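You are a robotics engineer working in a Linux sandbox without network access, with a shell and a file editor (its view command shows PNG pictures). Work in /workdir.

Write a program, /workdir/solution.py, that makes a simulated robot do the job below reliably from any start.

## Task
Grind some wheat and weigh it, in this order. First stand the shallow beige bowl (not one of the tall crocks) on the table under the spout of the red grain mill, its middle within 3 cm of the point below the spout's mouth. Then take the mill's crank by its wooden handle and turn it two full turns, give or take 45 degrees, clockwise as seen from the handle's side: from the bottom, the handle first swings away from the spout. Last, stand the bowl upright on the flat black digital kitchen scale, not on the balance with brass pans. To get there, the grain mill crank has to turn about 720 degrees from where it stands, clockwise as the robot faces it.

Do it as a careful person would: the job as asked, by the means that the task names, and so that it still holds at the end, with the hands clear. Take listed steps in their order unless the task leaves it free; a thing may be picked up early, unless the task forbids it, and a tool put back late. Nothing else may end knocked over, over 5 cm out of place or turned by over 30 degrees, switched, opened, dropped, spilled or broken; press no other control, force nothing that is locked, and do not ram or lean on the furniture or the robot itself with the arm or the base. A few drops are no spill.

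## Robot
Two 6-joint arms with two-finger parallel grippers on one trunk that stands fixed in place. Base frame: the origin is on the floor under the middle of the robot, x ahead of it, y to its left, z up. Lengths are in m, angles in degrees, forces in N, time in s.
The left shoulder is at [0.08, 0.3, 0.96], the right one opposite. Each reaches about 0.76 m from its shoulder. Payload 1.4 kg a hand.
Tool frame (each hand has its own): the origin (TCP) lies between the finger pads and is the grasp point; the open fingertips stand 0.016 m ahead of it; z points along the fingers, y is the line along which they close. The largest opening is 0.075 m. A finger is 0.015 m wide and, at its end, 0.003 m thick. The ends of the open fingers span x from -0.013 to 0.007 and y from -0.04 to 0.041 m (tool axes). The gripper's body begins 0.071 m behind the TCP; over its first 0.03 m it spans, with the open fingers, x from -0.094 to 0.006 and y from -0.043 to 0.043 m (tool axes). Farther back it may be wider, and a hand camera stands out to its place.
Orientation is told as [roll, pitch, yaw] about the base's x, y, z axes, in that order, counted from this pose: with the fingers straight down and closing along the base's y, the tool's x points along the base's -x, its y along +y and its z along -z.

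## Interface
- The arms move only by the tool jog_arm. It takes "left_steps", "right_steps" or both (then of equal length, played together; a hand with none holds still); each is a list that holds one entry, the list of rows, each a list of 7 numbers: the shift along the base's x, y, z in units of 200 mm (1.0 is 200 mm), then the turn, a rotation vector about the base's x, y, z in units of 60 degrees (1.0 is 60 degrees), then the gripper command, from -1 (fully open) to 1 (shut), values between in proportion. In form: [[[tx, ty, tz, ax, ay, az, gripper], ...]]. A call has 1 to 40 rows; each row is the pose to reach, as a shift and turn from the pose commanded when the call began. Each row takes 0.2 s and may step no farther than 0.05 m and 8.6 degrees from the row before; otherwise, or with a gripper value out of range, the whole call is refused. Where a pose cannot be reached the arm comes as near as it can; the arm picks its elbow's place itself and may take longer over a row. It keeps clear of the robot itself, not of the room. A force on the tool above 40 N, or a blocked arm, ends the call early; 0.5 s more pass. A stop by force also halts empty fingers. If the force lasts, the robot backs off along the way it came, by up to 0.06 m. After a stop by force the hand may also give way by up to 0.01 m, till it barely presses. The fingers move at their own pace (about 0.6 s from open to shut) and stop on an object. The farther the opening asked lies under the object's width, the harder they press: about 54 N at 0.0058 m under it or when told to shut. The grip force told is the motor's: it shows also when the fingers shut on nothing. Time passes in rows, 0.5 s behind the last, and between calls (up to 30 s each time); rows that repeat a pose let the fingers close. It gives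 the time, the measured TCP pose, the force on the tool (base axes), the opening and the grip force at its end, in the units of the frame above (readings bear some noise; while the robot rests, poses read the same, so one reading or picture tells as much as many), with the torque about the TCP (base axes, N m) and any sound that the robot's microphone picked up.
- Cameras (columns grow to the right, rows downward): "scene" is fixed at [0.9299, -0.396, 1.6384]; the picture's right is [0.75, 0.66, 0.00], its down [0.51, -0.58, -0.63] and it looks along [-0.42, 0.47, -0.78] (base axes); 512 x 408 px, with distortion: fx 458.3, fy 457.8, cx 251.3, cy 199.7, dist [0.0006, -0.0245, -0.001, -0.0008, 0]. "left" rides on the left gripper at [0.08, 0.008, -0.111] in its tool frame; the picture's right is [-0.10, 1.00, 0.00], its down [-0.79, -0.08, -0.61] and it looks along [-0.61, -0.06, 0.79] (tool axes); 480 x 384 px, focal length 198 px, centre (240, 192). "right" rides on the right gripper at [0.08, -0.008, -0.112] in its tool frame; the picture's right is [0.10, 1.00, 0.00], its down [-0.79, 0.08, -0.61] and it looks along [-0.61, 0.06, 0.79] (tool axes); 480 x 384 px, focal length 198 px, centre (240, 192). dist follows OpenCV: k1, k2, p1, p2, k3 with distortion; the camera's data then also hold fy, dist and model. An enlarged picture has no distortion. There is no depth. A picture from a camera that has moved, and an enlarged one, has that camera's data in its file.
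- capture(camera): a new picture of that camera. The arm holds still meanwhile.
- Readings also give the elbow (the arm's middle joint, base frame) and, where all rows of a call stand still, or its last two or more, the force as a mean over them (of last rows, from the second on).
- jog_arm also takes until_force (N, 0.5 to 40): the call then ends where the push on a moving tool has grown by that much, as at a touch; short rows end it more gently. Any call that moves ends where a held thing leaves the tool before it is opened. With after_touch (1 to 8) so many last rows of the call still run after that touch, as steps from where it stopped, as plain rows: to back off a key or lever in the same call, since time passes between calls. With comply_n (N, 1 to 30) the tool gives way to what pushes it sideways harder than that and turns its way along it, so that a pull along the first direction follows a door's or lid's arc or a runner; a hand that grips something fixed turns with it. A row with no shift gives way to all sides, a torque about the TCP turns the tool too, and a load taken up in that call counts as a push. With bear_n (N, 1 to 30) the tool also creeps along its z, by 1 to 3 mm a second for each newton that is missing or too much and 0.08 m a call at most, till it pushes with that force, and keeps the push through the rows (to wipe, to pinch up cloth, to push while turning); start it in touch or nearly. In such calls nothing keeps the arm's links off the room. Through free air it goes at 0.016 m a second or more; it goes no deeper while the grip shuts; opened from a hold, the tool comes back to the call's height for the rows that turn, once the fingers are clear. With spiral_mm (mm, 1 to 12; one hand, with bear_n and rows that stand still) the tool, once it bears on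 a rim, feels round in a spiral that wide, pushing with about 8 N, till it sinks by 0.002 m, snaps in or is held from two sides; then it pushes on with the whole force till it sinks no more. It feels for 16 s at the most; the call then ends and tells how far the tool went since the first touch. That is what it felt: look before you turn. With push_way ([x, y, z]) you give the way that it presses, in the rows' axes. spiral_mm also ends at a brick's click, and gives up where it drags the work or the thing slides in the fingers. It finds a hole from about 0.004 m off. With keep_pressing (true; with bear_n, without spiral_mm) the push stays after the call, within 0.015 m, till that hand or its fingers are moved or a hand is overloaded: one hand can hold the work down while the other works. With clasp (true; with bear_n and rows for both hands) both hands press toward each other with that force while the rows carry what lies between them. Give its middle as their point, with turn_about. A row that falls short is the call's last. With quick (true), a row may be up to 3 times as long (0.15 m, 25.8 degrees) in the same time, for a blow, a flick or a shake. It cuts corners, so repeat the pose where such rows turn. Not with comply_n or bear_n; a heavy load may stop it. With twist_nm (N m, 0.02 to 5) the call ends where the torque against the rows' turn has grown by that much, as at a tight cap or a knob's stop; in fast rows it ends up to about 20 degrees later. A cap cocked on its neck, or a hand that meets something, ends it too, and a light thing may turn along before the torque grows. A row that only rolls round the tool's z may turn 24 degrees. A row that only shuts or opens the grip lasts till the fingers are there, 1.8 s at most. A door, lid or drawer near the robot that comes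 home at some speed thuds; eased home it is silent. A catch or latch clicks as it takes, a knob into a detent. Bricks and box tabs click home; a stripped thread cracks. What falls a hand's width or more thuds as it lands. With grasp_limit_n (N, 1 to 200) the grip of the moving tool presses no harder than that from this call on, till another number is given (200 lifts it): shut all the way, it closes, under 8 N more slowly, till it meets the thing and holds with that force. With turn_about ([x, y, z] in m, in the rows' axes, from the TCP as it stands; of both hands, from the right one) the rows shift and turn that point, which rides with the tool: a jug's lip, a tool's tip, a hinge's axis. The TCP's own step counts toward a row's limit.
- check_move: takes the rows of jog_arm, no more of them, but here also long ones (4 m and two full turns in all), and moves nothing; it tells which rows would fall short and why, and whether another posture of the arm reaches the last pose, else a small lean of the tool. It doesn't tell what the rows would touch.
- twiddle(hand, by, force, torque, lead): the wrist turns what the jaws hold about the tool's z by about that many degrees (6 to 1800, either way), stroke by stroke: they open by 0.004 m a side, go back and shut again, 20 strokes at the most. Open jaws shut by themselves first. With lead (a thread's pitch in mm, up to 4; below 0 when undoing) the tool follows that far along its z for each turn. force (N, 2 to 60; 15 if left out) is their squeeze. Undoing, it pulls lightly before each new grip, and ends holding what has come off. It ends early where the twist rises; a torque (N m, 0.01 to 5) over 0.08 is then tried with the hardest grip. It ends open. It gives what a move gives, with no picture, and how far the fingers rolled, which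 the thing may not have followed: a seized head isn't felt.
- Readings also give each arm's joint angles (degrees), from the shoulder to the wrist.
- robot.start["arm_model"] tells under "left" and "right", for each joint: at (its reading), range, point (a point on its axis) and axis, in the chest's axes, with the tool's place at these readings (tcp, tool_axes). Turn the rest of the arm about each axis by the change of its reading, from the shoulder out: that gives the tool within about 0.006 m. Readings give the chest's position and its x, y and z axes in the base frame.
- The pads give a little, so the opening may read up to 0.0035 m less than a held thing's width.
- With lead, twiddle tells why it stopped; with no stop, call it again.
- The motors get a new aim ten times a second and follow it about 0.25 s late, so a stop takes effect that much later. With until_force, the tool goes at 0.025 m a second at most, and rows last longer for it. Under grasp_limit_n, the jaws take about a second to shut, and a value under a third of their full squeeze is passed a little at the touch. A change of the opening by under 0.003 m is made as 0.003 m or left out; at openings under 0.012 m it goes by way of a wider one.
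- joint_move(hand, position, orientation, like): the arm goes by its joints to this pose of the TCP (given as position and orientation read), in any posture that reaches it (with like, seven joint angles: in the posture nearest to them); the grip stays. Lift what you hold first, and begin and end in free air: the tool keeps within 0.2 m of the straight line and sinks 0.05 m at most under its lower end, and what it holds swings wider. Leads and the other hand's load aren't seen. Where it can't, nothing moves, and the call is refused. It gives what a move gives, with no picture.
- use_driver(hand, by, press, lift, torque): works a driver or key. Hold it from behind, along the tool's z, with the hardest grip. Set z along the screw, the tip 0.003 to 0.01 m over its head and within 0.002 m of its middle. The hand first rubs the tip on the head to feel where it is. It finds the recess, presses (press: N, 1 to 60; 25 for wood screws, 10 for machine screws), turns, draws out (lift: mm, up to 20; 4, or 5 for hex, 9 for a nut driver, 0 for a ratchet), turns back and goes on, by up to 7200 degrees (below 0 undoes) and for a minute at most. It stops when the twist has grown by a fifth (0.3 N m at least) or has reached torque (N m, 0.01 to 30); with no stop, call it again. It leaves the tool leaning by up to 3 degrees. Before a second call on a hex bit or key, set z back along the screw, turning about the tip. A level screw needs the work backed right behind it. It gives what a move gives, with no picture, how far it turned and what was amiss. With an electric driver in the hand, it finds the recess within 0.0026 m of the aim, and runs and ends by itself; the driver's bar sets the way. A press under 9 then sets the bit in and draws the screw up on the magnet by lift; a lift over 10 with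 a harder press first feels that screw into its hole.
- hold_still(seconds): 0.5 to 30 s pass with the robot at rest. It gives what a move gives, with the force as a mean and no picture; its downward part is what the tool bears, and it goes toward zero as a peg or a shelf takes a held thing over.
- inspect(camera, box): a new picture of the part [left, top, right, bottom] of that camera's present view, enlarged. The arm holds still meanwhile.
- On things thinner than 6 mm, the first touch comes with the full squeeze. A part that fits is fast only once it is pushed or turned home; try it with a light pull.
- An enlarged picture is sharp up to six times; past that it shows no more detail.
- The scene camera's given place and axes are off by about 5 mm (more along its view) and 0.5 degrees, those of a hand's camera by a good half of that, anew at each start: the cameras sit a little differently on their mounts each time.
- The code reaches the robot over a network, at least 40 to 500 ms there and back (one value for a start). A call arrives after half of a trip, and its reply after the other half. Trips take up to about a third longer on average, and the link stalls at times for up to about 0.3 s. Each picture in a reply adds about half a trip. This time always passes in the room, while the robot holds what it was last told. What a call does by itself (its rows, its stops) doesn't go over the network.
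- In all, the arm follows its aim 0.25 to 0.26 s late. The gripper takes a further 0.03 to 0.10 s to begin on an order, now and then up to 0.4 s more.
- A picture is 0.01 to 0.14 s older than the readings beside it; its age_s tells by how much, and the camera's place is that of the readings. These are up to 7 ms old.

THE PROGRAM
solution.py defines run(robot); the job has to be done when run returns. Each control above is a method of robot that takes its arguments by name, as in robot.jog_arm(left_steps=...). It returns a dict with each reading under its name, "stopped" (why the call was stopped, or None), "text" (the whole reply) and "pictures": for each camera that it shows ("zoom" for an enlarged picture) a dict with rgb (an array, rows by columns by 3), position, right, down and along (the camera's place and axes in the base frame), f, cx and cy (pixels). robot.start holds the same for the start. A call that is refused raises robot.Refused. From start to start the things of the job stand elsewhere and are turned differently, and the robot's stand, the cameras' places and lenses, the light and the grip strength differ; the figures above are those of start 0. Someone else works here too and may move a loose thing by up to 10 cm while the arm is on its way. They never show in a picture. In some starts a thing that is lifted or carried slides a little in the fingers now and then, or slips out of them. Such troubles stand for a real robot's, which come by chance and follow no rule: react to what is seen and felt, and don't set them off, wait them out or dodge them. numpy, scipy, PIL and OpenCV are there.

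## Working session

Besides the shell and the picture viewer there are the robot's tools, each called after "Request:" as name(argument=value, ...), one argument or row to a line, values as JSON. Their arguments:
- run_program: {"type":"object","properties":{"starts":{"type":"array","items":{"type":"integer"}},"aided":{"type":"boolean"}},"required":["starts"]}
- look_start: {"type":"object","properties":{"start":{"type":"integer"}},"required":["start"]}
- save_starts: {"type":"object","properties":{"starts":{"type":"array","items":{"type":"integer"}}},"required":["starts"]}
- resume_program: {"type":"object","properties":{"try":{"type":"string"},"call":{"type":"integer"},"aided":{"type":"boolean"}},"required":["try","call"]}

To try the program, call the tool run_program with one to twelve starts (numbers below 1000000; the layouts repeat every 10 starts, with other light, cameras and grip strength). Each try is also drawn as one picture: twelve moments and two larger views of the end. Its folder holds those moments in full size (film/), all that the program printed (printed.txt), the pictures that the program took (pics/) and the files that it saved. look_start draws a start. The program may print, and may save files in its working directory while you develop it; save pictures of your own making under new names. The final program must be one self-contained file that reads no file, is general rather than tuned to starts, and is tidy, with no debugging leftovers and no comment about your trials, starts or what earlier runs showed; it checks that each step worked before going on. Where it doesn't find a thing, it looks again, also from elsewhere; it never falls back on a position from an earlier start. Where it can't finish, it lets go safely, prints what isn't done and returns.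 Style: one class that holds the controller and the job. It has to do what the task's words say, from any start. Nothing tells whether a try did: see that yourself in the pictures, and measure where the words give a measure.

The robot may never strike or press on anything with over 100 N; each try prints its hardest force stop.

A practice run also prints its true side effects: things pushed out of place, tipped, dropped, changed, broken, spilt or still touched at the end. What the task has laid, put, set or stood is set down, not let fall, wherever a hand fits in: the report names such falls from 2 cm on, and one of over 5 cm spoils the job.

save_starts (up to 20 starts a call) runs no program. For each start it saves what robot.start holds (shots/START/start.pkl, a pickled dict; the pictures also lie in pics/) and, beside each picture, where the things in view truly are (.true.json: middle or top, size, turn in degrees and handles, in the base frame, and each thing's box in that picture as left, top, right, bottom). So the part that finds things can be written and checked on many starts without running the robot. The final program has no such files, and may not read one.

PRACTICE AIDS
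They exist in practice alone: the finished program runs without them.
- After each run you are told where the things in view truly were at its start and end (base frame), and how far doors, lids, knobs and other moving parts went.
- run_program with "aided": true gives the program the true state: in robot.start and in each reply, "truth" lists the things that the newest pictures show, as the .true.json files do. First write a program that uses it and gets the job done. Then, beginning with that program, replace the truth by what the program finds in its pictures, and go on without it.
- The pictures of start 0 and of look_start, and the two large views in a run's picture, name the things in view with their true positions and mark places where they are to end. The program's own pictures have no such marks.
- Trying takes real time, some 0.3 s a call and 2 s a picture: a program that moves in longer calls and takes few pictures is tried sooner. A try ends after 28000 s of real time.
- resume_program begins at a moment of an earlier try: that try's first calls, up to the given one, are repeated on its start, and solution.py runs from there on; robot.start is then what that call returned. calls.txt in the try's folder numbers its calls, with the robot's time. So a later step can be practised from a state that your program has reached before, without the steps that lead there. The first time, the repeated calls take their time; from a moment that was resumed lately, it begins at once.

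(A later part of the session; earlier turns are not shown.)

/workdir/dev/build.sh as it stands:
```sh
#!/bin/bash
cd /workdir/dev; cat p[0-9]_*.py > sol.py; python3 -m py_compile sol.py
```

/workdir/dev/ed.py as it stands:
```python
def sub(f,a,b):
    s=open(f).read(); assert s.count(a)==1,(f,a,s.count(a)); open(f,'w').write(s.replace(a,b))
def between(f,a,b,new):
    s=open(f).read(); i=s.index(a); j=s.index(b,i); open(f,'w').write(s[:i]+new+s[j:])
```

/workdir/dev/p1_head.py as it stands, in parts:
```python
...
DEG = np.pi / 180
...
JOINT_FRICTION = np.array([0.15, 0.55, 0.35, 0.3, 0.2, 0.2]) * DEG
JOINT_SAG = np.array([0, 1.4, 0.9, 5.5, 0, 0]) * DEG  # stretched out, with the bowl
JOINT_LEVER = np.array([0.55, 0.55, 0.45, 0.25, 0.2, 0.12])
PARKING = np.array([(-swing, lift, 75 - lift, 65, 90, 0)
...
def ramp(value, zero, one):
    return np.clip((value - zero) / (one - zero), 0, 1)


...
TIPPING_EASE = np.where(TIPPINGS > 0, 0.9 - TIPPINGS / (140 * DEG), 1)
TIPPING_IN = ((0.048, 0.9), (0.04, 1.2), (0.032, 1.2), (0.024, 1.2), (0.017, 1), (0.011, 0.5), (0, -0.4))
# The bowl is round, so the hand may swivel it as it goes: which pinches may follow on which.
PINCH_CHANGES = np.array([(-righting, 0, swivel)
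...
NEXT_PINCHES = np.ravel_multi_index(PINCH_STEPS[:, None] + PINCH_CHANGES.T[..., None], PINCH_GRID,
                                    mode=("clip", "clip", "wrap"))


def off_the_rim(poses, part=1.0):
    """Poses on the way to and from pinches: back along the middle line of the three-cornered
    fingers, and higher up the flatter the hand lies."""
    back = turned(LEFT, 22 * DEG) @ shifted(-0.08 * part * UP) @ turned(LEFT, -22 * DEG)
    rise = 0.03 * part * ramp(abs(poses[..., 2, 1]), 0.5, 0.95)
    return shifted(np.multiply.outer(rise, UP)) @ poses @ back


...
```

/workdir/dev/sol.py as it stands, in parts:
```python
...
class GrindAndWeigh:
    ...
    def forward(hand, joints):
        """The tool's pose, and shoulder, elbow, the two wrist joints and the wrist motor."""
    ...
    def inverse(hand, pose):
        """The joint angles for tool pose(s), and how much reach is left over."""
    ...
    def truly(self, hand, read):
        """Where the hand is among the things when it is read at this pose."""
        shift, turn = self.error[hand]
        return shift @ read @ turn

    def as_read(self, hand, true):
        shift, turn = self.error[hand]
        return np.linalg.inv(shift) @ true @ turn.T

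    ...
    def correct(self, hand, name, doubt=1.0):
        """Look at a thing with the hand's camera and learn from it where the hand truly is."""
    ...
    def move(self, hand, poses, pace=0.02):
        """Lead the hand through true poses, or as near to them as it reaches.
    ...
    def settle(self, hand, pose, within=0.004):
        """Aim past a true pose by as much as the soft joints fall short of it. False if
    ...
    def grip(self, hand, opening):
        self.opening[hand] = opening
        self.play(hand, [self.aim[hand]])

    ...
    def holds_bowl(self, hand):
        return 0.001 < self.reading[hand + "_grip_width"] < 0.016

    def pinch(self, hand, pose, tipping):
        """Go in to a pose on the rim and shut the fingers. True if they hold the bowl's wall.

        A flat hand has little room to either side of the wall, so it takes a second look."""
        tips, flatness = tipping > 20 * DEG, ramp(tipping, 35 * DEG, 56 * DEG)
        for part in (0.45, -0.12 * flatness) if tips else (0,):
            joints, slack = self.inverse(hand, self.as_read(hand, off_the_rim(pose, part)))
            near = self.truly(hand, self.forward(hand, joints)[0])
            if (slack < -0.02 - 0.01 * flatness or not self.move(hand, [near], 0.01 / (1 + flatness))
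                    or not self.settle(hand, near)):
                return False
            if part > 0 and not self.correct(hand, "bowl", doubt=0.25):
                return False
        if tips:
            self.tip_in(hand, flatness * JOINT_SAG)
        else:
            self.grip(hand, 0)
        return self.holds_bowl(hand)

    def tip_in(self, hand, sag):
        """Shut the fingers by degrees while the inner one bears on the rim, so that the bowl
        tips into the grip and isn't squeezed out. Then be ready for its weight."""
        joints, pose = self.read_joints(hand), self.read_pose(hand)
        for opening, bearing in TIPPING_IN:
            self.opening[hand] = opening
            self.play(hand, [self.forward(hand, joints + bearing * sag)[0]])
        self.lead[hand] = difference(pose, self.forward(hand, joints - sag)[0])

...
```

```bash
cd /workdir/runs; sed -n '/pic 5/,$p' 040_start4/log.txt | cut -c1-200 | head -40; sed -n '/pic 5/,$p' 040_start64/log.txt | cut -c1-200 | head -30
```

```text
        [pic 5 call 17 right] bowl [0.904, -0.306, 0.871] tilt 0 crank -0.0
        measure bowl 0.85 [ 0.8  3.  -0.   0.2 -0.   0.3  0. ]
      correct True shift [ 5.5  8.7 -3.1] turn [-2.4  0.2 -4.6] crank 0.0 (call 17, t 47.0)
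      move right True P[ 0.838 -0.31   0.911] off[ 3 -2 34  0 -4  0] F[-7 -1  5] w0.0499 f0.0 M[ 3 -2 28  0 -4  0] (call 18, t 49.8)
        move right True P[ 0.836 -0.309  0.885] off[ 5 -3 30 -1 -4  0] F[ 2 -1 -1] w0.0499 f0.1 M[ 1  0  2  0 -1  0] (call 19, t 50.7)
      settle True miss [ 0.6 -0.4  1.6 -0.3 -0.9  0.1] (call 19, t 50.7)
      [pic 6 call 20 right] bowl [0.904, -0.306, 0.871] tilt 0 crank -0.0
   !! call 26 stopped in row 2 (right hand): the held thing left the tool; the commanded pose is now the measured one []
      [pic 7 call 28 right] bowl [0.892, -0.309, 0.907] tilt 58 crank -0.0
    pinch right True P[ 0.833 -0.308  0.868] off[ -6   0 -37   1   6   0] F[ 9  0 -6] w0.0044 f55.0 (call 28, t 60.2)
      move right True P[ 0.703 -0.256  0.921] off[-15   1 -30   0   6  -1] F[-12   1  -4] w0.0044 f55.4 M[-11   0  16   0  -1  -1] (call 30, t 66.5)
        move right True P[ 0.709 -0.259  0.906] off[-17  -1 -32   0   7  -1] F[-16   0  -4] w0.0044 f55.1 M[-4 -2  1  0  0  0] (call 31, t 67.3)
        move right True P[ 0.711 -0.256  0.906] off[-18  -2 -31   0   6  -1] F[-9  1 -3] w0.0044 f55.0 M[-2  1  1  0  0  0] (call 32, t 68.1)
      settle True miss [-2.1  1.3  0.8 -0.1  0.   0.1] (call 32, t 68.1)
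      move right True P[ 0.593 -0.17   0.955] off[-12  -4 -12   0   4   0] F[ 0  0 -2] w0.0044 f54.8 M[ 4 -1 21  0 -3  1] (call 33, t 73.4)
        move right True P[ 0.589 -0.171  0.932] off[-13  -4 -15   0   4   0] F[2 0 0] w0.0044 f54.8 M[-1 -2 -2  0  0  0] (call 34, t 74.4)
      settle True miss [-1.1 -1.5 -2.1 -0.2  0.3  0.1] (call 34, t 74.4)
    hover right True P[ 0.589 -0.171  0.932] off[-13  -4 -15   0   4   0] F[2 0 0] w0.0044 f54.8 (call 34, t 74.4)
    [pic 8 call 35 right] bowl [0.657, -0.182, 0.9] tilt 3 crank -0.0
measure bowl 0.81 [10.2  6.6 -0.2 -0.6 -0.3  0.6  0. ]
measure bowl 0.73 [22.8 -6.5 -5.9  4.  -1.3  7.4  0. ]
measure bowl 0.86 [14.1  2.6 -3.8  5.2  5.5 -0.4  0. ]
flat 1.0 before: m0.81 depth 23 y -17 bowl [0.904, -0.306, 0.871] tilt 0 P[ 0.836 -0.309  0.885] off[ 5 -3 30 -1 -4  0] | shut: m0.73 depth 19 y 3 bowl [0.892, -0.309, 0.907] tilt 58 P[ 0.833 -0.308  
        [pic 5 call 18 right] bowl [0.904, -0.306, 0.871] tilt 0 crank -0.0
        measure bowl 0.81 [ 2.4 -4.1  0.2  0.1 -0.1 -0.3  0. ]
      correct True shift [ 16.3   2.6 -10.7] turn [ 2.1 -0.3 -6.1] crank 0.0 (call 18, t 53.3)
      move right True P[ 0.837 -0.318  0.91 ] off[ 2  2 25  0 -3  0] F[-6  1  3] w0.0498 f0.1 M[ 2  1 19  0 -3  0] (call 19, t 56.8)
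        move right True P[ 0.836 -0.318  0.893] off[ 3  1 23  0 -4  0] F[-1  0  3] w0.0498 f0.0 M[ 0  1  1  0 -1  0] (call 20, t 57.8)
      settle True miss [ 0.   1.2  1.3  0.  -0.8 -0. ] (call 20, t 57.8)
      [pic 6 call 21 right] bowl [0.904, -0.306, 0.871] tilt 0 crank -0.0
      [pic 7 call 29 right] bowl [0.89, -0.308, 0.915] tilt 59 crank -0.0
    pinch right True P[ 0.835 -0.318  0.884] off[ -3   0 -28  -1   5   0] F[ 4  0 -4] w0.0036 f55.4 (call 29, t 67.5)
      move right True P[ 0.729 -0.276  0.908] off[-16  -1 -48  -1   7   0] F[-3 -1 -5] w0.0036 f54.9 M[-13  -2  -4  -1   0   0] (call 31, t 74.5)
        move right True P[ 0.742 -0.272  0.931] off[-14  -2 -28  -2   5   0] F[-16  -1  -3] w0.0036 f55.2 M[ 0  1 19  0 -2  0] (call 32, t 75.5)
        move right True P[ 0.741 -0.275  0.91 ] off[-15  -1 -35  -2   6   1] F[-4  0 -2] w0.0036 f55.0 M[-1 -1 -2  0  0  0] (call 33, t 76.5)
      settle True miss [-1.  -1.3 -2.4 -0.1  0.3 -0. ] (call 33, t 76.5)
      move right True P[ 0.653 -0.221  0.956] off[-12  -5 -18  -1   4   0] F[-14  -3  -6] w0.0036 f55.1 M[ 1 -3 15  0 -2  0] (call 34, t 82.0)
        move right True P[ 0.65  -0.217  0.941] off[-13  -6 -22  -2   4   0] F[-11  -3  -5] w0.0036 f55.1 M[-1  0 -1  0  0  0] (call 35, t 83.0)
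      settle True miss [-0.9 -0.1 -0.7 -0.   0.1 -0. ] (call 35, t 83.0)
    hover right True P[ 0.65  -0.217  0.941] off[-13  -6 -22  -2   4   0] F[-11  -3  -5] w0.0036 f55.1 (call 35, t 83.0)
    [pic 8 call 36 right] bowl [0.695, -0.168, 0.898] tilt 8 crank -0.0
measure bowl 0.83 [19.4 -7.3 -1.7 -0.4 -1.1  0.6  0. ]
measure bowl 0.93 [40.7  0.9 -9.4 -5.9 -1.  -8.1  0. ]
measure bowl 0.90 [ 23.1  16.  -14.6 -14.9  -0.4   1.    0. ]
flat 1.0 before: m0.83 depth 23 y 18 bowl [0.904, -0.306, 0.871] tilt 0 P[ 0.836 -0.318  0.893] off[ 3  1 23  0 -4  0] | shut: m0.93 depth 17 y -3 bowl [0.89, -0.308, 0.915] tilt 59 P[ 0.835 -0.318  0
```

Request:
run_program(
  starts=[14,34,44,54,74,119,129,9],
  aided=true,
)

```text
start 14: the program ran to its end; ended at 79 s after 39 calls; force stops 0; side effects: flour bowl is still touched; picture: runs/041_start14/film.png
truly, at the start (base frame, m): flour bowl middle [0.904, -0.306, 0.871], turned -161.0 degrees; grain mill catching spot top [0.704, -0.159, 0.84], turned -135.0 degrees; grain mill crank middle [0.66, 0.061, 0.952], turned to -0.0 degrees (shut 0.0, open 360.0); kitchen scale pan top [0.543, -0.337, 0.858], turned 45.0 degrees; kitchen scale middle [0.556, -0.349, 0.849], turned 45.0 degrees; kitchen scale tare button middle [0.655, -0.371, 0.859], slid to -0.0 (shut 0.0, open 0.002)
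truly, at the end (base frame, m): flour bowl middle [0.661, -0.164, 0.899], turned -144.0 degrees; grain mill crank middle [0.66, 0.061, 0.952], turned to -0.0 degrees (shut 0.0, open 360.0); kitchen scale pan top [0.543, -0.337, 0.858], turned 45.0 degrees; kitchen scale middle [0.556, -0.349, 0.849], turned 45.0 degrees; kitchen scale tare button middle [0.655, -0.371, 0.859], slid to -0.0 (shut 0.0, open 0.002); utensil drawer middle [0.596, -0.375, 0.712], slid to 0.0 (shut 0.0, open 0.319)
truly, parts that move: grain mill crank turns from 0 (shut) to 360 (open) degrees: -0 at the start, -0 to -0 on the way, -0 at the end; kitchen scale tare button slides from 0 (shut) to 2 (open) mm: -0 at the start, -0 to -0 on the way, -0 at the end; utensil drawer slides from 0 (shut) to 319 (open) mm: 0 at the start, 0 to 0 on the way, 0 at the end
> carry:1 !!:1
flat 1.0 before: m0.78 depth 1 y -20 bowl [0.904, -0.306, 0.871] tilt 0 P[ 0.837 -0.303  0.882] off[ 1  3  2  0 -1  1] | shut: m0.79 depth 16 y 2 bowl [0.894, -0.294, 0.904] tilt 57 P[ 0.833 -0.302  0.865] off[ -6   0 -37   1   7   0] | carried True: m0.93 depth 16 y 3 bowl [0.661, -0.164, 0.899] tilt 3 P[ 0.589 -0.169  0.932] off[-14  -5 -23  -1   6  -1]

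start 34: the program ran to its end; ended at 81 s after 36 calls; force stops 0; side effects: flour bowl is still touched; picture: runs/041_start34/film.png
truly, at the start (base frame, m): flour bowl middle [0.904, -0.306, 0.871], turned -161.0 degrees; grain mill catching spot top [0.704, -0.159, 0.84], turned -135.0 degrees; grain mill crank middle [0.66, 0.061, 0.952], turned to -0.0 degrees (shut 0.0, open 360.0); kitchen scale pan top [0.543, -0.337, 0.858], turned 45.0 degrees; kitchen scale middle [0.556, -0.349, 0.849], turned 45.0 degrees; kitchen scale tare button middle [0.655, -0.371, 0.859], slid to -0.0 (shut 0.0, open 0.002)
truly, at the end (base frame, m): flour bowl middle [0.696, -0.171, 0.909], turned -119.0 degrees; grain mill crank middle [0.66, 0.061, 0.952], turned to -0.0 degrees (shut 0.0, open 360.0); kitchen scale pan top [0.543, -0.337, 0.858], turned 45.0 degrees; kitchen scale tare button middle [0.655, -0.371, 0.859], slid to -0.0 (shut 0.0, open 0.002); kitchen scale middle [0.556, -0.349, 0.849], turned 45.0 degrees; utensil drawer middle [0.596, -0.375, 0.712], slid to 0.0 (shut 0.0, open 0.319)
truly, parts that move: grain mill crank turns from 0 (shut) to 360 (open) degrees: -0 at the start, -0 to -0 on the way, -0 at the end; kitchen scale tare button slides from 0 (shut) to 2 (open) mm: -0 at the start, -0 to -0 on the way, -0 at the end; utensil drawer slides from 0 (shut) to 319 (open) mm: 0 at the start, 0 to 0 on the way, 0 at the end
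> carry:1 !!:1
flat 1.0 before: m0.89 depth 24 y 19 bowl [0.904, -0.306, 0.871] tilt 0 P[ 0.835 -0.317  0.894] off[ 3  2 28  0 -4  0] | shut: m0.85 depth 17 y -1 bowl [0.891, -0.309, 0.914] tilt 58 P[ 0.834 -0.316  0.883] off[ -3   1 -29  -1   5   0] | carried True: m0.85 depth 20 y -1 bowl [0.696, -0.171, 0.909] tilt 12 P[ 0.65  -0.217  0.945] off[-14  -5 -21  -2   4   0]

start 44: the program ran to its end; ended at 68 s after 30 calls; force stops 0; side effects: none; picture: runs/041_start44/film.png
truly, at the start (base frame, m): flour bowl middle [0.904, -0.306, 0.871], turned -161.0 degrees; grain mill catching spot top [0.704, -0.159, 0.84], turned -135.0 degrees; grain mill crank middle [0.66, 0.061, 0.952], turned to -0.0 degrees (shut 0.0, open 360.0); kitchen scale pan top [0.543, -0.337, 0.858], turned 45.0 degrees; kitchen scale middle [0.556, -0.349, 0.849], turned 45.0 degrees; kitchen scale tare button middle [0.655, -0.371, 0.859], slid to -0.0 (shut 0.0, open 0.002); left balance tray middle [0.399, -0.619, 0.958], turned to 0.0 degrees (shut -12.0, open 12.0)
truly, at the end (base frame, m): flour bowl middle [0.848, -0.271, 0.871], turned -164.0 degrees; grain mill catching spot top [0.704, -0.159, 0.84], turned -135.0 degrees; grain mill crank middle [0.66, 0.061, 0.952], turned to -0.0 degrees (shut 0.0, open 360.0); kitchen scale pan top [0.543, -0.337, 0.858], turned 45.0 degrees; kitchen scale tare button middle [0.655, -0.371, 0.859], slid to -0.0 (shut 0.0, open 0.002); kitchen scale middle [0.556, -0.349, 0.849], turned 45.0 degrees; utensil drawer middle [0.596, -0.375, 0.712], slid to 0.0 (shut 0.0, open 0.319); coffee crock middle [1.107, -0.392, 0.9], turned -135.0 degrees; flour crock middle [0.838, -0.646, 0.925], turned -135.0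 degrees
truly, parts that move: grain mill crank turns from 0 (shut) to 360 (open) degrees: -0 at the start, -0 to -0 on the way, -0 at the end; kitchen scale tare button slides from 0 (shut) to 2 (open) mm: -0 at the start, -0 to -0 on the way, -0 at the end; left balance tray turns from -12 (shut) to 12 (open) degrees: 0 at the start, 0 to 0 on the way, 0 at the end; utensil drawer slides from 0 (shut) to 319 (open) mm: 0 at the start, 0 to 0 on the way, 0 at the end
> carry:1 !!:1 hover right False:1
flat 1.0 before: m0.79 depth 26 y 20 bowl [0.904, -0.306, 0.871] tilt 0 P[ 0.837 -0.296  0.891] off[ 1  0 13  0 -2  0] | shut: m0.84 depth 22 y -1 bowl [0.89, -0.308, 0.911] tilt 57 P[ 0.834 -0.295  0.88 ] off[ -5   0 -31   0   5   0] | carried False: m0.86 depth -23 y -22 bowl [0.848, -0.271, 0.871] tilt 0 P[ 0.748 -0.259  0.949] off[0 0 0 0 0 0]

start 54: the program ran to its end; ended at 77 s after 37 calls; force stops 0; side effects: flour bowl is still touched; picture: runs/041_start54/film.png
truly, at the start (base frame, m): flour bowl middle [0.904, -0.306, 0.871], turned -161.0 degrees; grain mill catching spot top [0.704, -0.159, 0.84], turned -135.0 degrees; grain mill crank middle [0.66, 0.061, 0.952], turned to -0.0 degrees (shut 0.0, open 360.0); kitchen scale pan top [0.543, -0.337, 0.858], turned 45.0 degrees; kitchen scale middle [0.556, -0.349, 0.849], turned 45.0 degrees; kitchen scale tare button middle [0.655, -0.371, 0.859], slid to -0.0 (shut 0.0, open 0.002)
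truly, at the end (base frame, m): flour bowl middle [0.658, -0.18, 0.925], turned -145.0 degrees; grain mill catching spot top [0.704, -0.159, 0.84], turned -135.0 degrees; grain mill crank middle [0.66, 0.061, 0.952], turned to -0.0 degrees (shut 0.0, open 360.0); kitchen scale pan top [0.543, -0.337, 0.858], turned 45.0 degrees; kitchen scale middle [0.556, -0.349, 0.849], turned 45.0 degrees; kitchen scale tare button middle [0.655, -0.371, 0.859], slid to -0.0 (shut 0.0, open 0.002); utensil drawer middle [0.596, -0.375, 0.712], slid to 0.0 (shut 0.0, open 0.319)
truly, parts that move: grain mill crank turns from 0 (shut) to 360 (open) degrees: -0 at the start, -0 to -0 on the way, -0 at the end; kitchen scale tare button slides from 0 (shut) to 2 (open) mm: -0 at the start, -0 to -0 on the way, -0 at the end; utensil drawer slides from 0 (shut) to 319 (open) mm: 0 at the start, 0 to 0 on the way, 0 at the end; coffee mill crank turns from 0 (shut) to 360 (open) degrees: 0 at the start, 0 to 0 on the way, 0 at the end
> carry:1
flat 1.0 before: m0.65 depth 2 y 28 bowl [0.904, -0.306, 0.871] tilt 0 P[ 0.832 -0.305  0.893] off[ 0 -1 10  0 -1  0] | shut: m0.78 depth 32 y -0 bowl [0.878, -0.307, 0.896] tilt 49 P[ 0.827 -0.307  0.87 ] off[ -8  -1 -42   0   7   0] | carried True: m0.87 depth 31 y -0 bowl [0.658, -0.18, 0.925] tilt 3 P[ 0.6   -0.196  0.948] off[-12  -5 -12  -1   3   0]

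start 74: the program ran to its end; ended at 107 s after 47 calls; force stops 0; side effects: flour bowl is still touched; picture: runs/041_start74/film.png
truly, at the start (base frame, m): flour bowl middle [0.904, -0.306, 0.871], turned -161.0 degrees; grain mill catching spot top [0.704, -0.159, 0.84], turned -135.0 degrees; grain mill crank middle [0.66, 0.061, 0.952], turned to -0.0 degrees (shut 0.0, open 360.0); kitchen scale pan top [0.543, -0.337, 0.858], turned 45.0 degrees; kitchen scale middle [0.556, -0.349, 0.849], turned 45.0 degrees; kitchen scale tare button middle [0.655, -0.371, 0.859], slid to -0.0 (shut 0.0, open 0.002); left balance tray middle [0.399, -0.619, 0.958], turned to 0.0 degrees (shut -12.0, open 12.0); utensil drawer middle [0.596, -0.375, 0.712], slid to 0.0 (shut 0.0, open 0.319)
truly, at the end (base frame, m): flour bowl middle [0.701, -0.168, 0.912], turned -152.0 degrees; grain mill catching spot top [0.704, -0.159, 0.84], turned -135.0 degrees; grain mill crank middle [0.66, 0.061, 0.952], turned to -0.0 degrees (shut 0.0, open 360.0); kitchen scale pan top [0.543, -0.337, 0.858], turned 45.0 degrees; kitchen scale tare button middle [0.655, -0.371, 0.859], slid to -0.0 (shut 0.0, open 0.002); kitchen scale middle [0.556, -0.349, 0.849], turned 45.0 degrees; utensil drawer middle [0.596, -0.375, 0.712], slid to 0.0 (shut 0.0, open 0.319)
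truly, parts that move: grain mill crank turns from 0 (shut) to 360 (open) degrees: -0 at the start, -0 to -0 on the way, -0 at the end; kitchen scale tare button slides from 0 (shut) to 2 (open) mm: -0 at the start, -0 to -0 on the way, -0 at the end; left balance tray turns from -12 (shut) to 12 (open) degrees: 0 at the start, 0 to 0 on the way, 0 at the end; utensil drawer slides from 0 (shut) to 319 (open) mm: 0 at the start, 0 to 0 on the way, 0 at the end; balance beam turns from -9 (shut) to 9 (open) degrees: -0 at the start, -0 to -0 on the way, -0 at the end; tool drawer slides from 0 (shut) to 319 (open) mm: 0 at the start, 0 to 0 on the way, 0 at the end; coffee mill crank turns from 0 (shut) to 360 (open) degrees: 0 at the start, 0 to 0 on the way, 0 at the end
> carry:2  NO:1
flat 0.0 before: m0.63 depth 37 y 8 bowl [0.829, -0.311, 0.871] tilt 0 P[ 0.78  -0.361  0.899] off[ 1  0  7  0 -1  0] | shut: m0.53 depth 35 y 6 bowl [0.827, -0.311, 0.881] tilt 16 P[ 0.776 -0.362  0.892] off[-4 -1 -7  0  1  0] | carried True: m0.56 depth 37 y 3 bowl [0.701, -0.168, 0.912] tilt 5 P[ 0.66  -0.216  0.944] off[-15  -4 -28  -2   6   1]

start 119: the program ran to its end; ended at 53 s after 32 calls; force stops 0; side effects: flour bowl is still touched; picture: runs/041_start119/film.png
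truly, at the start (base frame, m): flour bowl middle [0.823, -0.273, 0.871], turned -8.0 degrees; grain mill catching spot top [0.739, -0.124, 0.84], turned -135.0 degrees; grain mill crank middle [0.696, 0.096, 0.952], turned to -0.0 degrees (shut 0.0, open 360.0); kitchen scale pan top [0.489, -0.305, 0.858], turned 45.0 degrees; kitchen scale middle [0.502, -0.318, 0.849], turned 45.0 degrees; kitchen scale tare button middle [0.602, -0.34, 0.859], slid to -0.0 (shut 0.0, open 0.002); utensil drawer middle [0.631, -0.339, 0.712], slid to 0.0 (shut 0.0, open 0.319); left balance tray middle [0.435, -0.583, 0.958], turned to 0.0 degrees (shut -12.0, open 12.0); kitchen balance middle [0.346, -0.672, 0.92], turned -135.0 degrees
truly, at the end (base frame, m): flour bowl middle [0.731, -0.125, 0.905], turned 18.0 degrees; grain mill catching spot top [0.739, -0.124, 0.84], turned -135.0 degrees; grain mill crank middle [0.696, 0.096, 0.952], turned to -0.0 degrees (shut 0.0, open 360.0); kitchen scale pan top [0.489, -0.305, 0.858], turned 45.0 degrees; kitchen scale tare button middle [0.602, -0.34, 0.859], slid to -0.0 (shut 0.0, open 0.002); kitchen scale middle [0.502, -0.318, 0.849], turned 45.0 degrees; utensil drawer middle [0.631, -0.339, 0.712], slid to 0.0 (shut 0.0, open 0.319); coffee crock middle [1.054, -0.361, 0.9], turned -135.0 degrees; flour crock middle [0.785, -0.615, 0.925], turned -135.0 degrees
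truly, parts that move: grain mill crank turns from 0 (shut) to 360 (open) degrees: -0 at the start, -0 to -0 on the way, -0 at the end; kitchen scale tare button slides from 0 (shut) to 2 (open) mm: -0 at the start, -0 to -0 on the way, -0 at the end; utensil drawer slides from 0 (shut) to 319 (open) mm: 0 at the start, 0 to 0 on the way, 0 at the end; left balance tray turns from -12 (shut) to 12 (open) degrees: 0 at the start, 0 to 0 on the way, 0 at the end
> carry:1
flat 0.0 before: m0.67 depth 37 y 6 bowl [0.823, -0.273, 0.871] tilt 0 P[ 0.77  -0.316  0.896] off[ 0  3  6  0 -1  0] | shut: m0.53 depth 39 y 1 bowl [0.812, -0.263, 0.882] tilt 17 P[ 0.767 -0.316  0.888] off[-3  0 -8 -1  1  0] | carried True: m0.53 depth 42 y -1 bowl [0.731, -0.125, 0.905] tilt 3 P[ 0.703 -0.18   0.937] off[-11  -4 -44  -3   7   1]

start 129: the program ran to its end; ended at 60 s after 36 calls; force stops 0; side effects: flour bowl is still touched; picture: runs/041_start129/film.png
truly, at the start (base frame, m): flour bowl middle [0.823, -0.273, 0.871], turned -8.0 degrees; grain mill catching spot top [0.739, -0.124, 0.84], turned -135.0 degrees; grain mill crank middle [0.696, 0.096, 0.952], turned to -0.0 degrees (shut 0.0, open 360.0); kitchen scale pan top [0.489, -0.305, 0.858], turned 45.0 degrees; kitchen scale middle [0.502, -0.318, 0.849], turned 45.0 degrees; kitchen scale tare button middle [0.602, -0.34, 0.859], slid to -0.0 (shut 0.0, open 0.002); utensil drawer middle [0.631, -0.339, 0.712], slid to 0.0 (shut 0.0, open 0.319); left balance tray middle [0.435, -0.583, 0.958], turned to 0.0 degrees (shut -12.0, open 12.0); kitchen balance middle [0.346, -0.672, 0.92], turned -135.0 degrees
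truly, at the end (base frame, m): flour bowl middle [0.73, -0.127, 0.903], turned 24.0 degrees; grain mill catching spot top [0.739, -0.124, 0.84], turned -135.0 degrees; grain mill crank middle [0.696, 0.096, 0.952], turned to -0.0 degrees (shut 0.0, open 360.0); kitchen scale pan top [0.489, -0.305, 0.858], turned 45.0 degrees; kitchen scale tare button middle [0.602, -0.34, 0.859], slid to -0.0 (shut 0.0, open 0.002); kitchen scale middle [0.502, -0.318, 0.849], turned 45.0 degrees; utensil drawer middle [0.631, -0.339, 0.712], slid to 0.0 (shut 0.0, open 0.319); coffee crock middle [1.054, -0.361, 0.9], turned -135.0 degrees; flour crock middle [0.785, -0.615, 0.925], turned -135.0 degrees
truly, parts that move: grain mill crank turns from 0 (shut) to 360 (open) degrees: -0 at the start, -0 to -0 on the way, -0 at the end; kitchen scale tare button slides from 0 (shut) to 2 (open) mm: -0 at the start, -0 to -0 on the way, -0 at the end; utensil drawer slides from 0 (shut) to 319 (open) mm: 0 at the start, 0 to 0 on the way, 0 at the end; left balance tray turns from -12 (shut) to 12 (open) degrees: 0 at the start, 0 to 0 on the way, 0 at the end
> carry:1
flat 0.0 before: m0.67 depth 35 y 7 bowl [0.823, -0.273, 0.871] tilt 0 P[ 0.761 -0.31   0.896] off[-1  3  8  0 -1  0] | shut: m0.66 depth 24 y -2 bowl [0.815, -0.266, 0.885] tilt 23 P[ 0.757 -0.311  0.887] off[-4 -1 -8 -1  2  0] | carried True: m0.72 depth 34 y -2 bowl [0.73, -0.127, 0.903] tilt 3 P[ 0.7   -0.183  0.938] off[-11  -7 -22  -2   5   0]

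start 9: the program ran to its end; ended at 51 s after 33 calls; force stops 0; side effects: flour bowl is still touched; picture: runs/041_start9/film.png
truly, at the start (base frame, m): flour bowl middle [0.823, -0.273, 0.871], turned -8.0 degrees; grain mill catching spot top [0.739, -0.124, 0.84], turned -135.0 degrees; grain mill crank middle [0.696, 0.096, 0.952], turned to -0.0 degrees (shut 0.0, open 360.0); kitchen scale pan top [0.489, -0.305, 0.858], turned 45.0 degrees; kitchen scale middle [0.502, -0.318, 0.849], turned 45.0 degrees; kitchen scale tare button middle [0.602, -0.34, 0.859], slid to -0.0 (shut 0.0, open 0.002); left balance tray middle [0.435, -0.583, 0.958], turned to 0.0 degrees (shut -12.0, open 12.0); utensil drawer middle [0.631, -0.339, 0.712], slid to 0.0 (shut 0.0, open 0.319); kitchen balance middle [0.346, -0.672, 0.92], turned -135.0 degrees; balance beam middle [0.346, -0.672, 0.921], turned to -0.0 degrees (shut -9.0, open 9.0)
truly, at the end (base frame, m): flour bowl middle [0.737, -0.126, 0.897], turned 13.0 degrees; grain mill catching spot top [0.739, -0.124, 0.84], turned -135.0 degrees; grain mill crank middle [0.696, 0.096, 0.952], turned to -0.0 degrees (shut 0.0, open 360.0); kitchen scale tare button middle [0.602, -0.34, 0.859], slid to -0.0 (shut 0.0, open 0.002); kitchen scale middle [0.502, -0.318, 0.849], turned 45.0 degrees; utensil drawer middle [0.631, -0.339, 0.712], slid to 0.0 (shut 0.0, open 0.319); coffee crock middle [1.054, -0.361, 0.9], turned -135.0 degrees; flour crock middle [0.785, -0.615, 0.925], turned -135.0 degrees
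truly, parts that move: grain mill crank turns from 0 (shut) to 360 (open) degrees: -0 at the start, -0 to -0 on the way, -0 at the end; kitchen scale tare button slides from 0 (shut) to 2 (open) mm: -0 at the start, -0 to -0 on the way, -0 at the end; left balance tray turns from -12 (shut) to 12 (open) degrees: 0 at the start, 0 to 0 on the way, 0 at the end; utensil drawer slides from 0 (shut) to 319 (open) mm: 0 at the start, 0 to 0 on the way, 0 at the end; balance beam turns from -9 (shut) to 9 (open) degrees: -0 at the start, -0 to -0 on the way, -0 at the end
> carry:1
flat 0.0 before: m0.72 depth 36 y 3 bowl [0.823, -0.273, 0.871] tilt 0 P[ 0.773 -0.32   0.9  ] off[ 1  0  8  0 -1  0] | shut: m0.64 depth 37 y -1 bowl [0.821, -0.269, 0.881] tilt 16 P[ 0.769 -0.32   0.893] off[-4 -1 -7 -1  2  0] | carried True: m0.73 depth 32 y -3 bowl [0.737, -0.126, 0.897] tilt 5 P[ 0.704 -0.181  0.935] off[-13  -7 -28  -3   6   0]
```

```bash
cd /workdir/dev; export OMP_NUM_THREADS=1; tail -14 ../runs/041_start44/log.txt | cut -c1-220 | head -9; python - <<'EOF'
from ed import *
sub('p1_head.py', "TIPPING_IN = ((0.048, 0.9), (0.04, 1.2), (0.032, 1.2), (0.024, 1.2), (0.017, 1), (0.011, 0.5), (0, -0.4))\n", "")
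sub('p1_head.py', "JOINT_SAG = np.array([0, 1.4, 0.9, 5.5, 0, 0]) * DEG  # stretched out, with the bowl\n", "")
sub('p1_head.py', """                                    mode=("clip", "clip", "wrap"))
""", """                                    mode=("clip", "clip", "wrap"))
# How the joints of a stretched arm give under the bowl, and the steps of a tipping pinch:
# the opening, and how many times that sag the arm bears down with.
JOINT_SAG = np.array([0, 1.4, 0.9, 5.5, 0, 0]) * DEG
TIPPING_IN = ((0.048, 0.9), (0.04, 1.2), (0.032, 1.2), (0.024, 1.2), (0.017, 1), (0.011, 0.5),
              (0, -0.4))
""")
between('p5_job.py', "    def pinch(self, hand, pose, tipping):", "    def tip_in(", '''    def pinch(self, hand, pose, tipping):
        """Go in to a pose on the rim and shut the fingers. True if they hold the bowl's wall.

        A tipping hand has little room to either side of the wall, so it takes a second look.
        The flatter it lies, the slower and deeper it goes in."""
        tips, flatness = tipping > 20 * DEG, ramp(tipping, 35 * DEG, 56 * DEG)
        for part in (0.45, -0.12 * flatness) if tips else (0,):
            joints, slack = self.inverse(hand, self.as_read(hand, off_the_rim(pose, part)))
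            near = self.truly(hand, self.forward(hand, joints)[0])
            if slack < -0.02 - 0.01 * flatness:
                return False
            if not self.move(hand, [near], 0.01 / (1 + flatness)) or not self.settle(hand, near):
                return False
            if part > 0 and not self.correct(hand, "bowl", doubt=0.25):
                return False
        if tips:
            self.tip_in(hand, flatness * JOINT_SAG)
        else:
            self.grip(hand, 0)
        return self.holds_bowl(hand)

''')
EOF
./build.sh; awk 'length>100{print FILENAME": "FNR}' sol.py; python -m pyflakes sol.py 2>&1 | head; diff bak7/sol.py sol.py; (time python fakerobot.py 'range(10)') 2>&1 | tail -20
```

```text
      move right True P[ 0.837 -0.297  0.9  ] off[ 0 -1 16  0 -2  0] F[-11  -1   4] w0.0498 f0.0 M[ 0 -2  8  1 -2 -1] (call 18, t 52.7)
        move right True P[ 0.837 -0.296  0.891] off[ 1  0 13  0 -2  0] F[-9 -1  3] w0.0501 f0.0 M[-1  0 -1  1  0  0] (call 19, t 53.7)
      settle True miss [-0.8 -0.4 -0.8  0.7 -0.4  0.1] (call 19, t 53.7)
      [pic 6 call 20 right] bowl [0.904, -0.306, 0.871] tilt 0 crank -0.0
      [pic 7 call 28 right] bowl [0.89, -0.308, 0.911] tilt 57 crank -0.0
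    pinch right True P[ 0.834 -0.295  0.88 ] off[ -5   0 -31   0   5   0] F[-3  0 -1] w0.0062 f55.1 (call 28, t 62.4)
   !! call 29 stopped in row 22 (right hand): the held thing left the tool; the commanded pose is now the measured one []
      move right False P[ 0.748 -0.259  0.949] off[0 0 0 0 0 0] F[ 1  0 -2] w0.0 f42.4 M[ 33 -15  34   1 -20   0] (call 29, t 67.6)
    hover right False P[ 0.748 -0.259  0.949] off[0 0 0 0 0 0] F[ 1  0 -2] w0.0 f42.4 (call 29, t 67.6)
python3.13: No module named pyflakes
210a211,215
> # How the joints of a stretched arm give under the bowl, and the steps of a tipping pinch:
> # the opening, and how many times that sag the arm bears down with.
> JOINT_SAG = np.array([0, 1.4, 0.9, 5.5, 0, 0]) * DEG
> TIPPING_IN = ((0.048, 0.9), (0.04, 1.2), (0.032, 1.2), (0.024, 1.2), (0.017, 1), (0.011, 0.5),
>               (0, -0.4))
1000,1001c1005,1008
<         A flat hand has little room to either side of the wall, so it takes a second look."""
<         for part in (0.45, 0) if tipping > 20 * DEG else (0,):
---
>         A tipping hand has little room to either side of the wall, so it takes a second look.
>         The flatter it lies, the slower and deeper it goes in."""
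>         tips, flatness = tipping > 20 * DEG, ramp(tipping, 35 * DEG, 56 * DEG)
>         for part in (0.45, -0.12 * flatness) if tips else (0,):
1004c1011,1013
<             if slack < -0.02 or not self.move(hand, [near], 0.01) or not self.settle(hand, near):
---
>             if slack < -0.02 - 0.01 * flatness:
>                 return False
>             if not self.move(hand, [near], 0.01 / (1 + flatness)) or not self.settle(hand, near):
1008c1017,1020
<         self.grip(hand, 0)
---
>         if tips:
>             self.tip_in(hand, flatness * JOINT_SAG)
>         else:
>             self.grip(hand, 0)
1011,1012c1023,1034
<     def hover(self, hand, poses):
<         """Lift the bowl and carry it through the poses. False if that was stopped or it is lost."""
---
>     def tip_in(self, hand, sag):
>         """Shut the fingers by degrees while the inner one bears on the rim, so that the bowl
>         tips into the grip and isn't squeezed out. Then be ready for its weight."""
>         joints, pose = self.read_joints(hand), self.read_pose(hand)
>         for opening, bearing in TIPPING_IN:
>             self.opening[hand] = opening
>             self.play(hand, [self.forward(hand, joints + bearing * sag)[0]])
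>         self.lead[hand] = difference(pose, self.forward(hand, joints - sag)[0])
> 
>     def hover(self, hand, poses, aloft):
>         """Carry the bowl through the poses, after lifting it unless the pinch has done that.
>         False if that was stopped or the bowl is lost."""
1014c1036
<         for part in np.split(poses, [1, len(poses) // 2]):
---
>         for part in np.split(poses, [len(poses) // 2] if aloft else [1, len(poses) // 2]):
1033c1055
<             if not self.hover(hand, poses[1:-1]):
---
>             if not self.hover(hand, poses[1:-1], aloft=TIPPINGS[pinches[0]] > 45 * DEG):
The wheat is ground and the bowl stands on the scale.
3 l-0.13/t0s13 r0.93/t0s12 l>190(0.99) l>360(1.00) l>550(0.99) l>720(1.00) l0.31/t0s13 r0.72/t0s4 rows 968 calls 87 7s
The wheat is ground and the bowl stands on the scale.
2 l-0.24/t7s13 r0.55/t14s12 l>50(0.72) l>130(0.36) l>210(1.00) l>320(1.00) l>410(0.72) l>490(0.36) l>570(1.00) l>720(0.68) l-0.31/t0s13 r0.93/t0s10 rows 1599 calls 135 15s
The wheat is ground and the bowl stands on the scale.
4 l-1.00/t63s11 r0.02/t63s10 relay l-1.00/t63s4 r0.03/t63s2 l-0.11/t0s13 r0.90/t0s12 l>170(1.00) l>350(0.99) l>540(1.00) l>720(1.00) l-0.16/t0s13 r0.73/t0s4 rows 1265 calls 111 14s
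The wheat is ground and the bowl stands on the scale.
5 l-1.00/t0s13 r0.93/t0s12 l>180(1.00) l>360(1.00) l>540(1.00) l>720(1.00) l-0.92/t0s6 r0.98/t0s0 rows 1061 calls 89 9s
The wheat is ground and the bowl stands on the scale.
6 l-1.00/t0s13 r0.78/t0s12 l>190(0.99) l>360(1.00) l>550(0.99) l>720(1.00) l-0.41/t0s13 r0.90/t0s5 rows 1027 calls 88 7s
The wheat is ground and the bowl stands on the scale.
7 l-1.00/t0s13 r0.93/t0s12 l>190(1.00) l>360(1.00) l>550(1.00) l>720(1.00) l-0.09/t0s13 r0.93/t0s5 rows 988 calls 87 7s
The wheat is ground and the bowl stands on the scale.
8 l0.52/t7s12 r-0.29/t7s6 l>160(1.00) l>320(1.00) l>400(1.00) l>570(1.00) l>720(1.00) l0.34/t0s13 r-0.22/t0s6 rows 1052 calls 98 9s
The wheat is ground and the bowl stands on the scale.
9 l-0.84/t21s13 r0.33/t21s12 l>40(1.00) l>220(0.77) l>400(1.00) l>580(0.77) l>720(1.00) l-0.19/t0s13 r0.81/t0s12 rows 1016 calls 101 8s

real	0m48.251s
user	1m30.294s
sys	0m2.282s
```

```bash
cd /workdir/dev; cp sol.py ../solution.py; python -m py_compile ../solution.py; tail -4 ../solution.py; mkdir -p bak8; cp p?_*.py sol.py bak8/
```

```text
def run(robot):
    GrindAndWeigh(robot).work()
```

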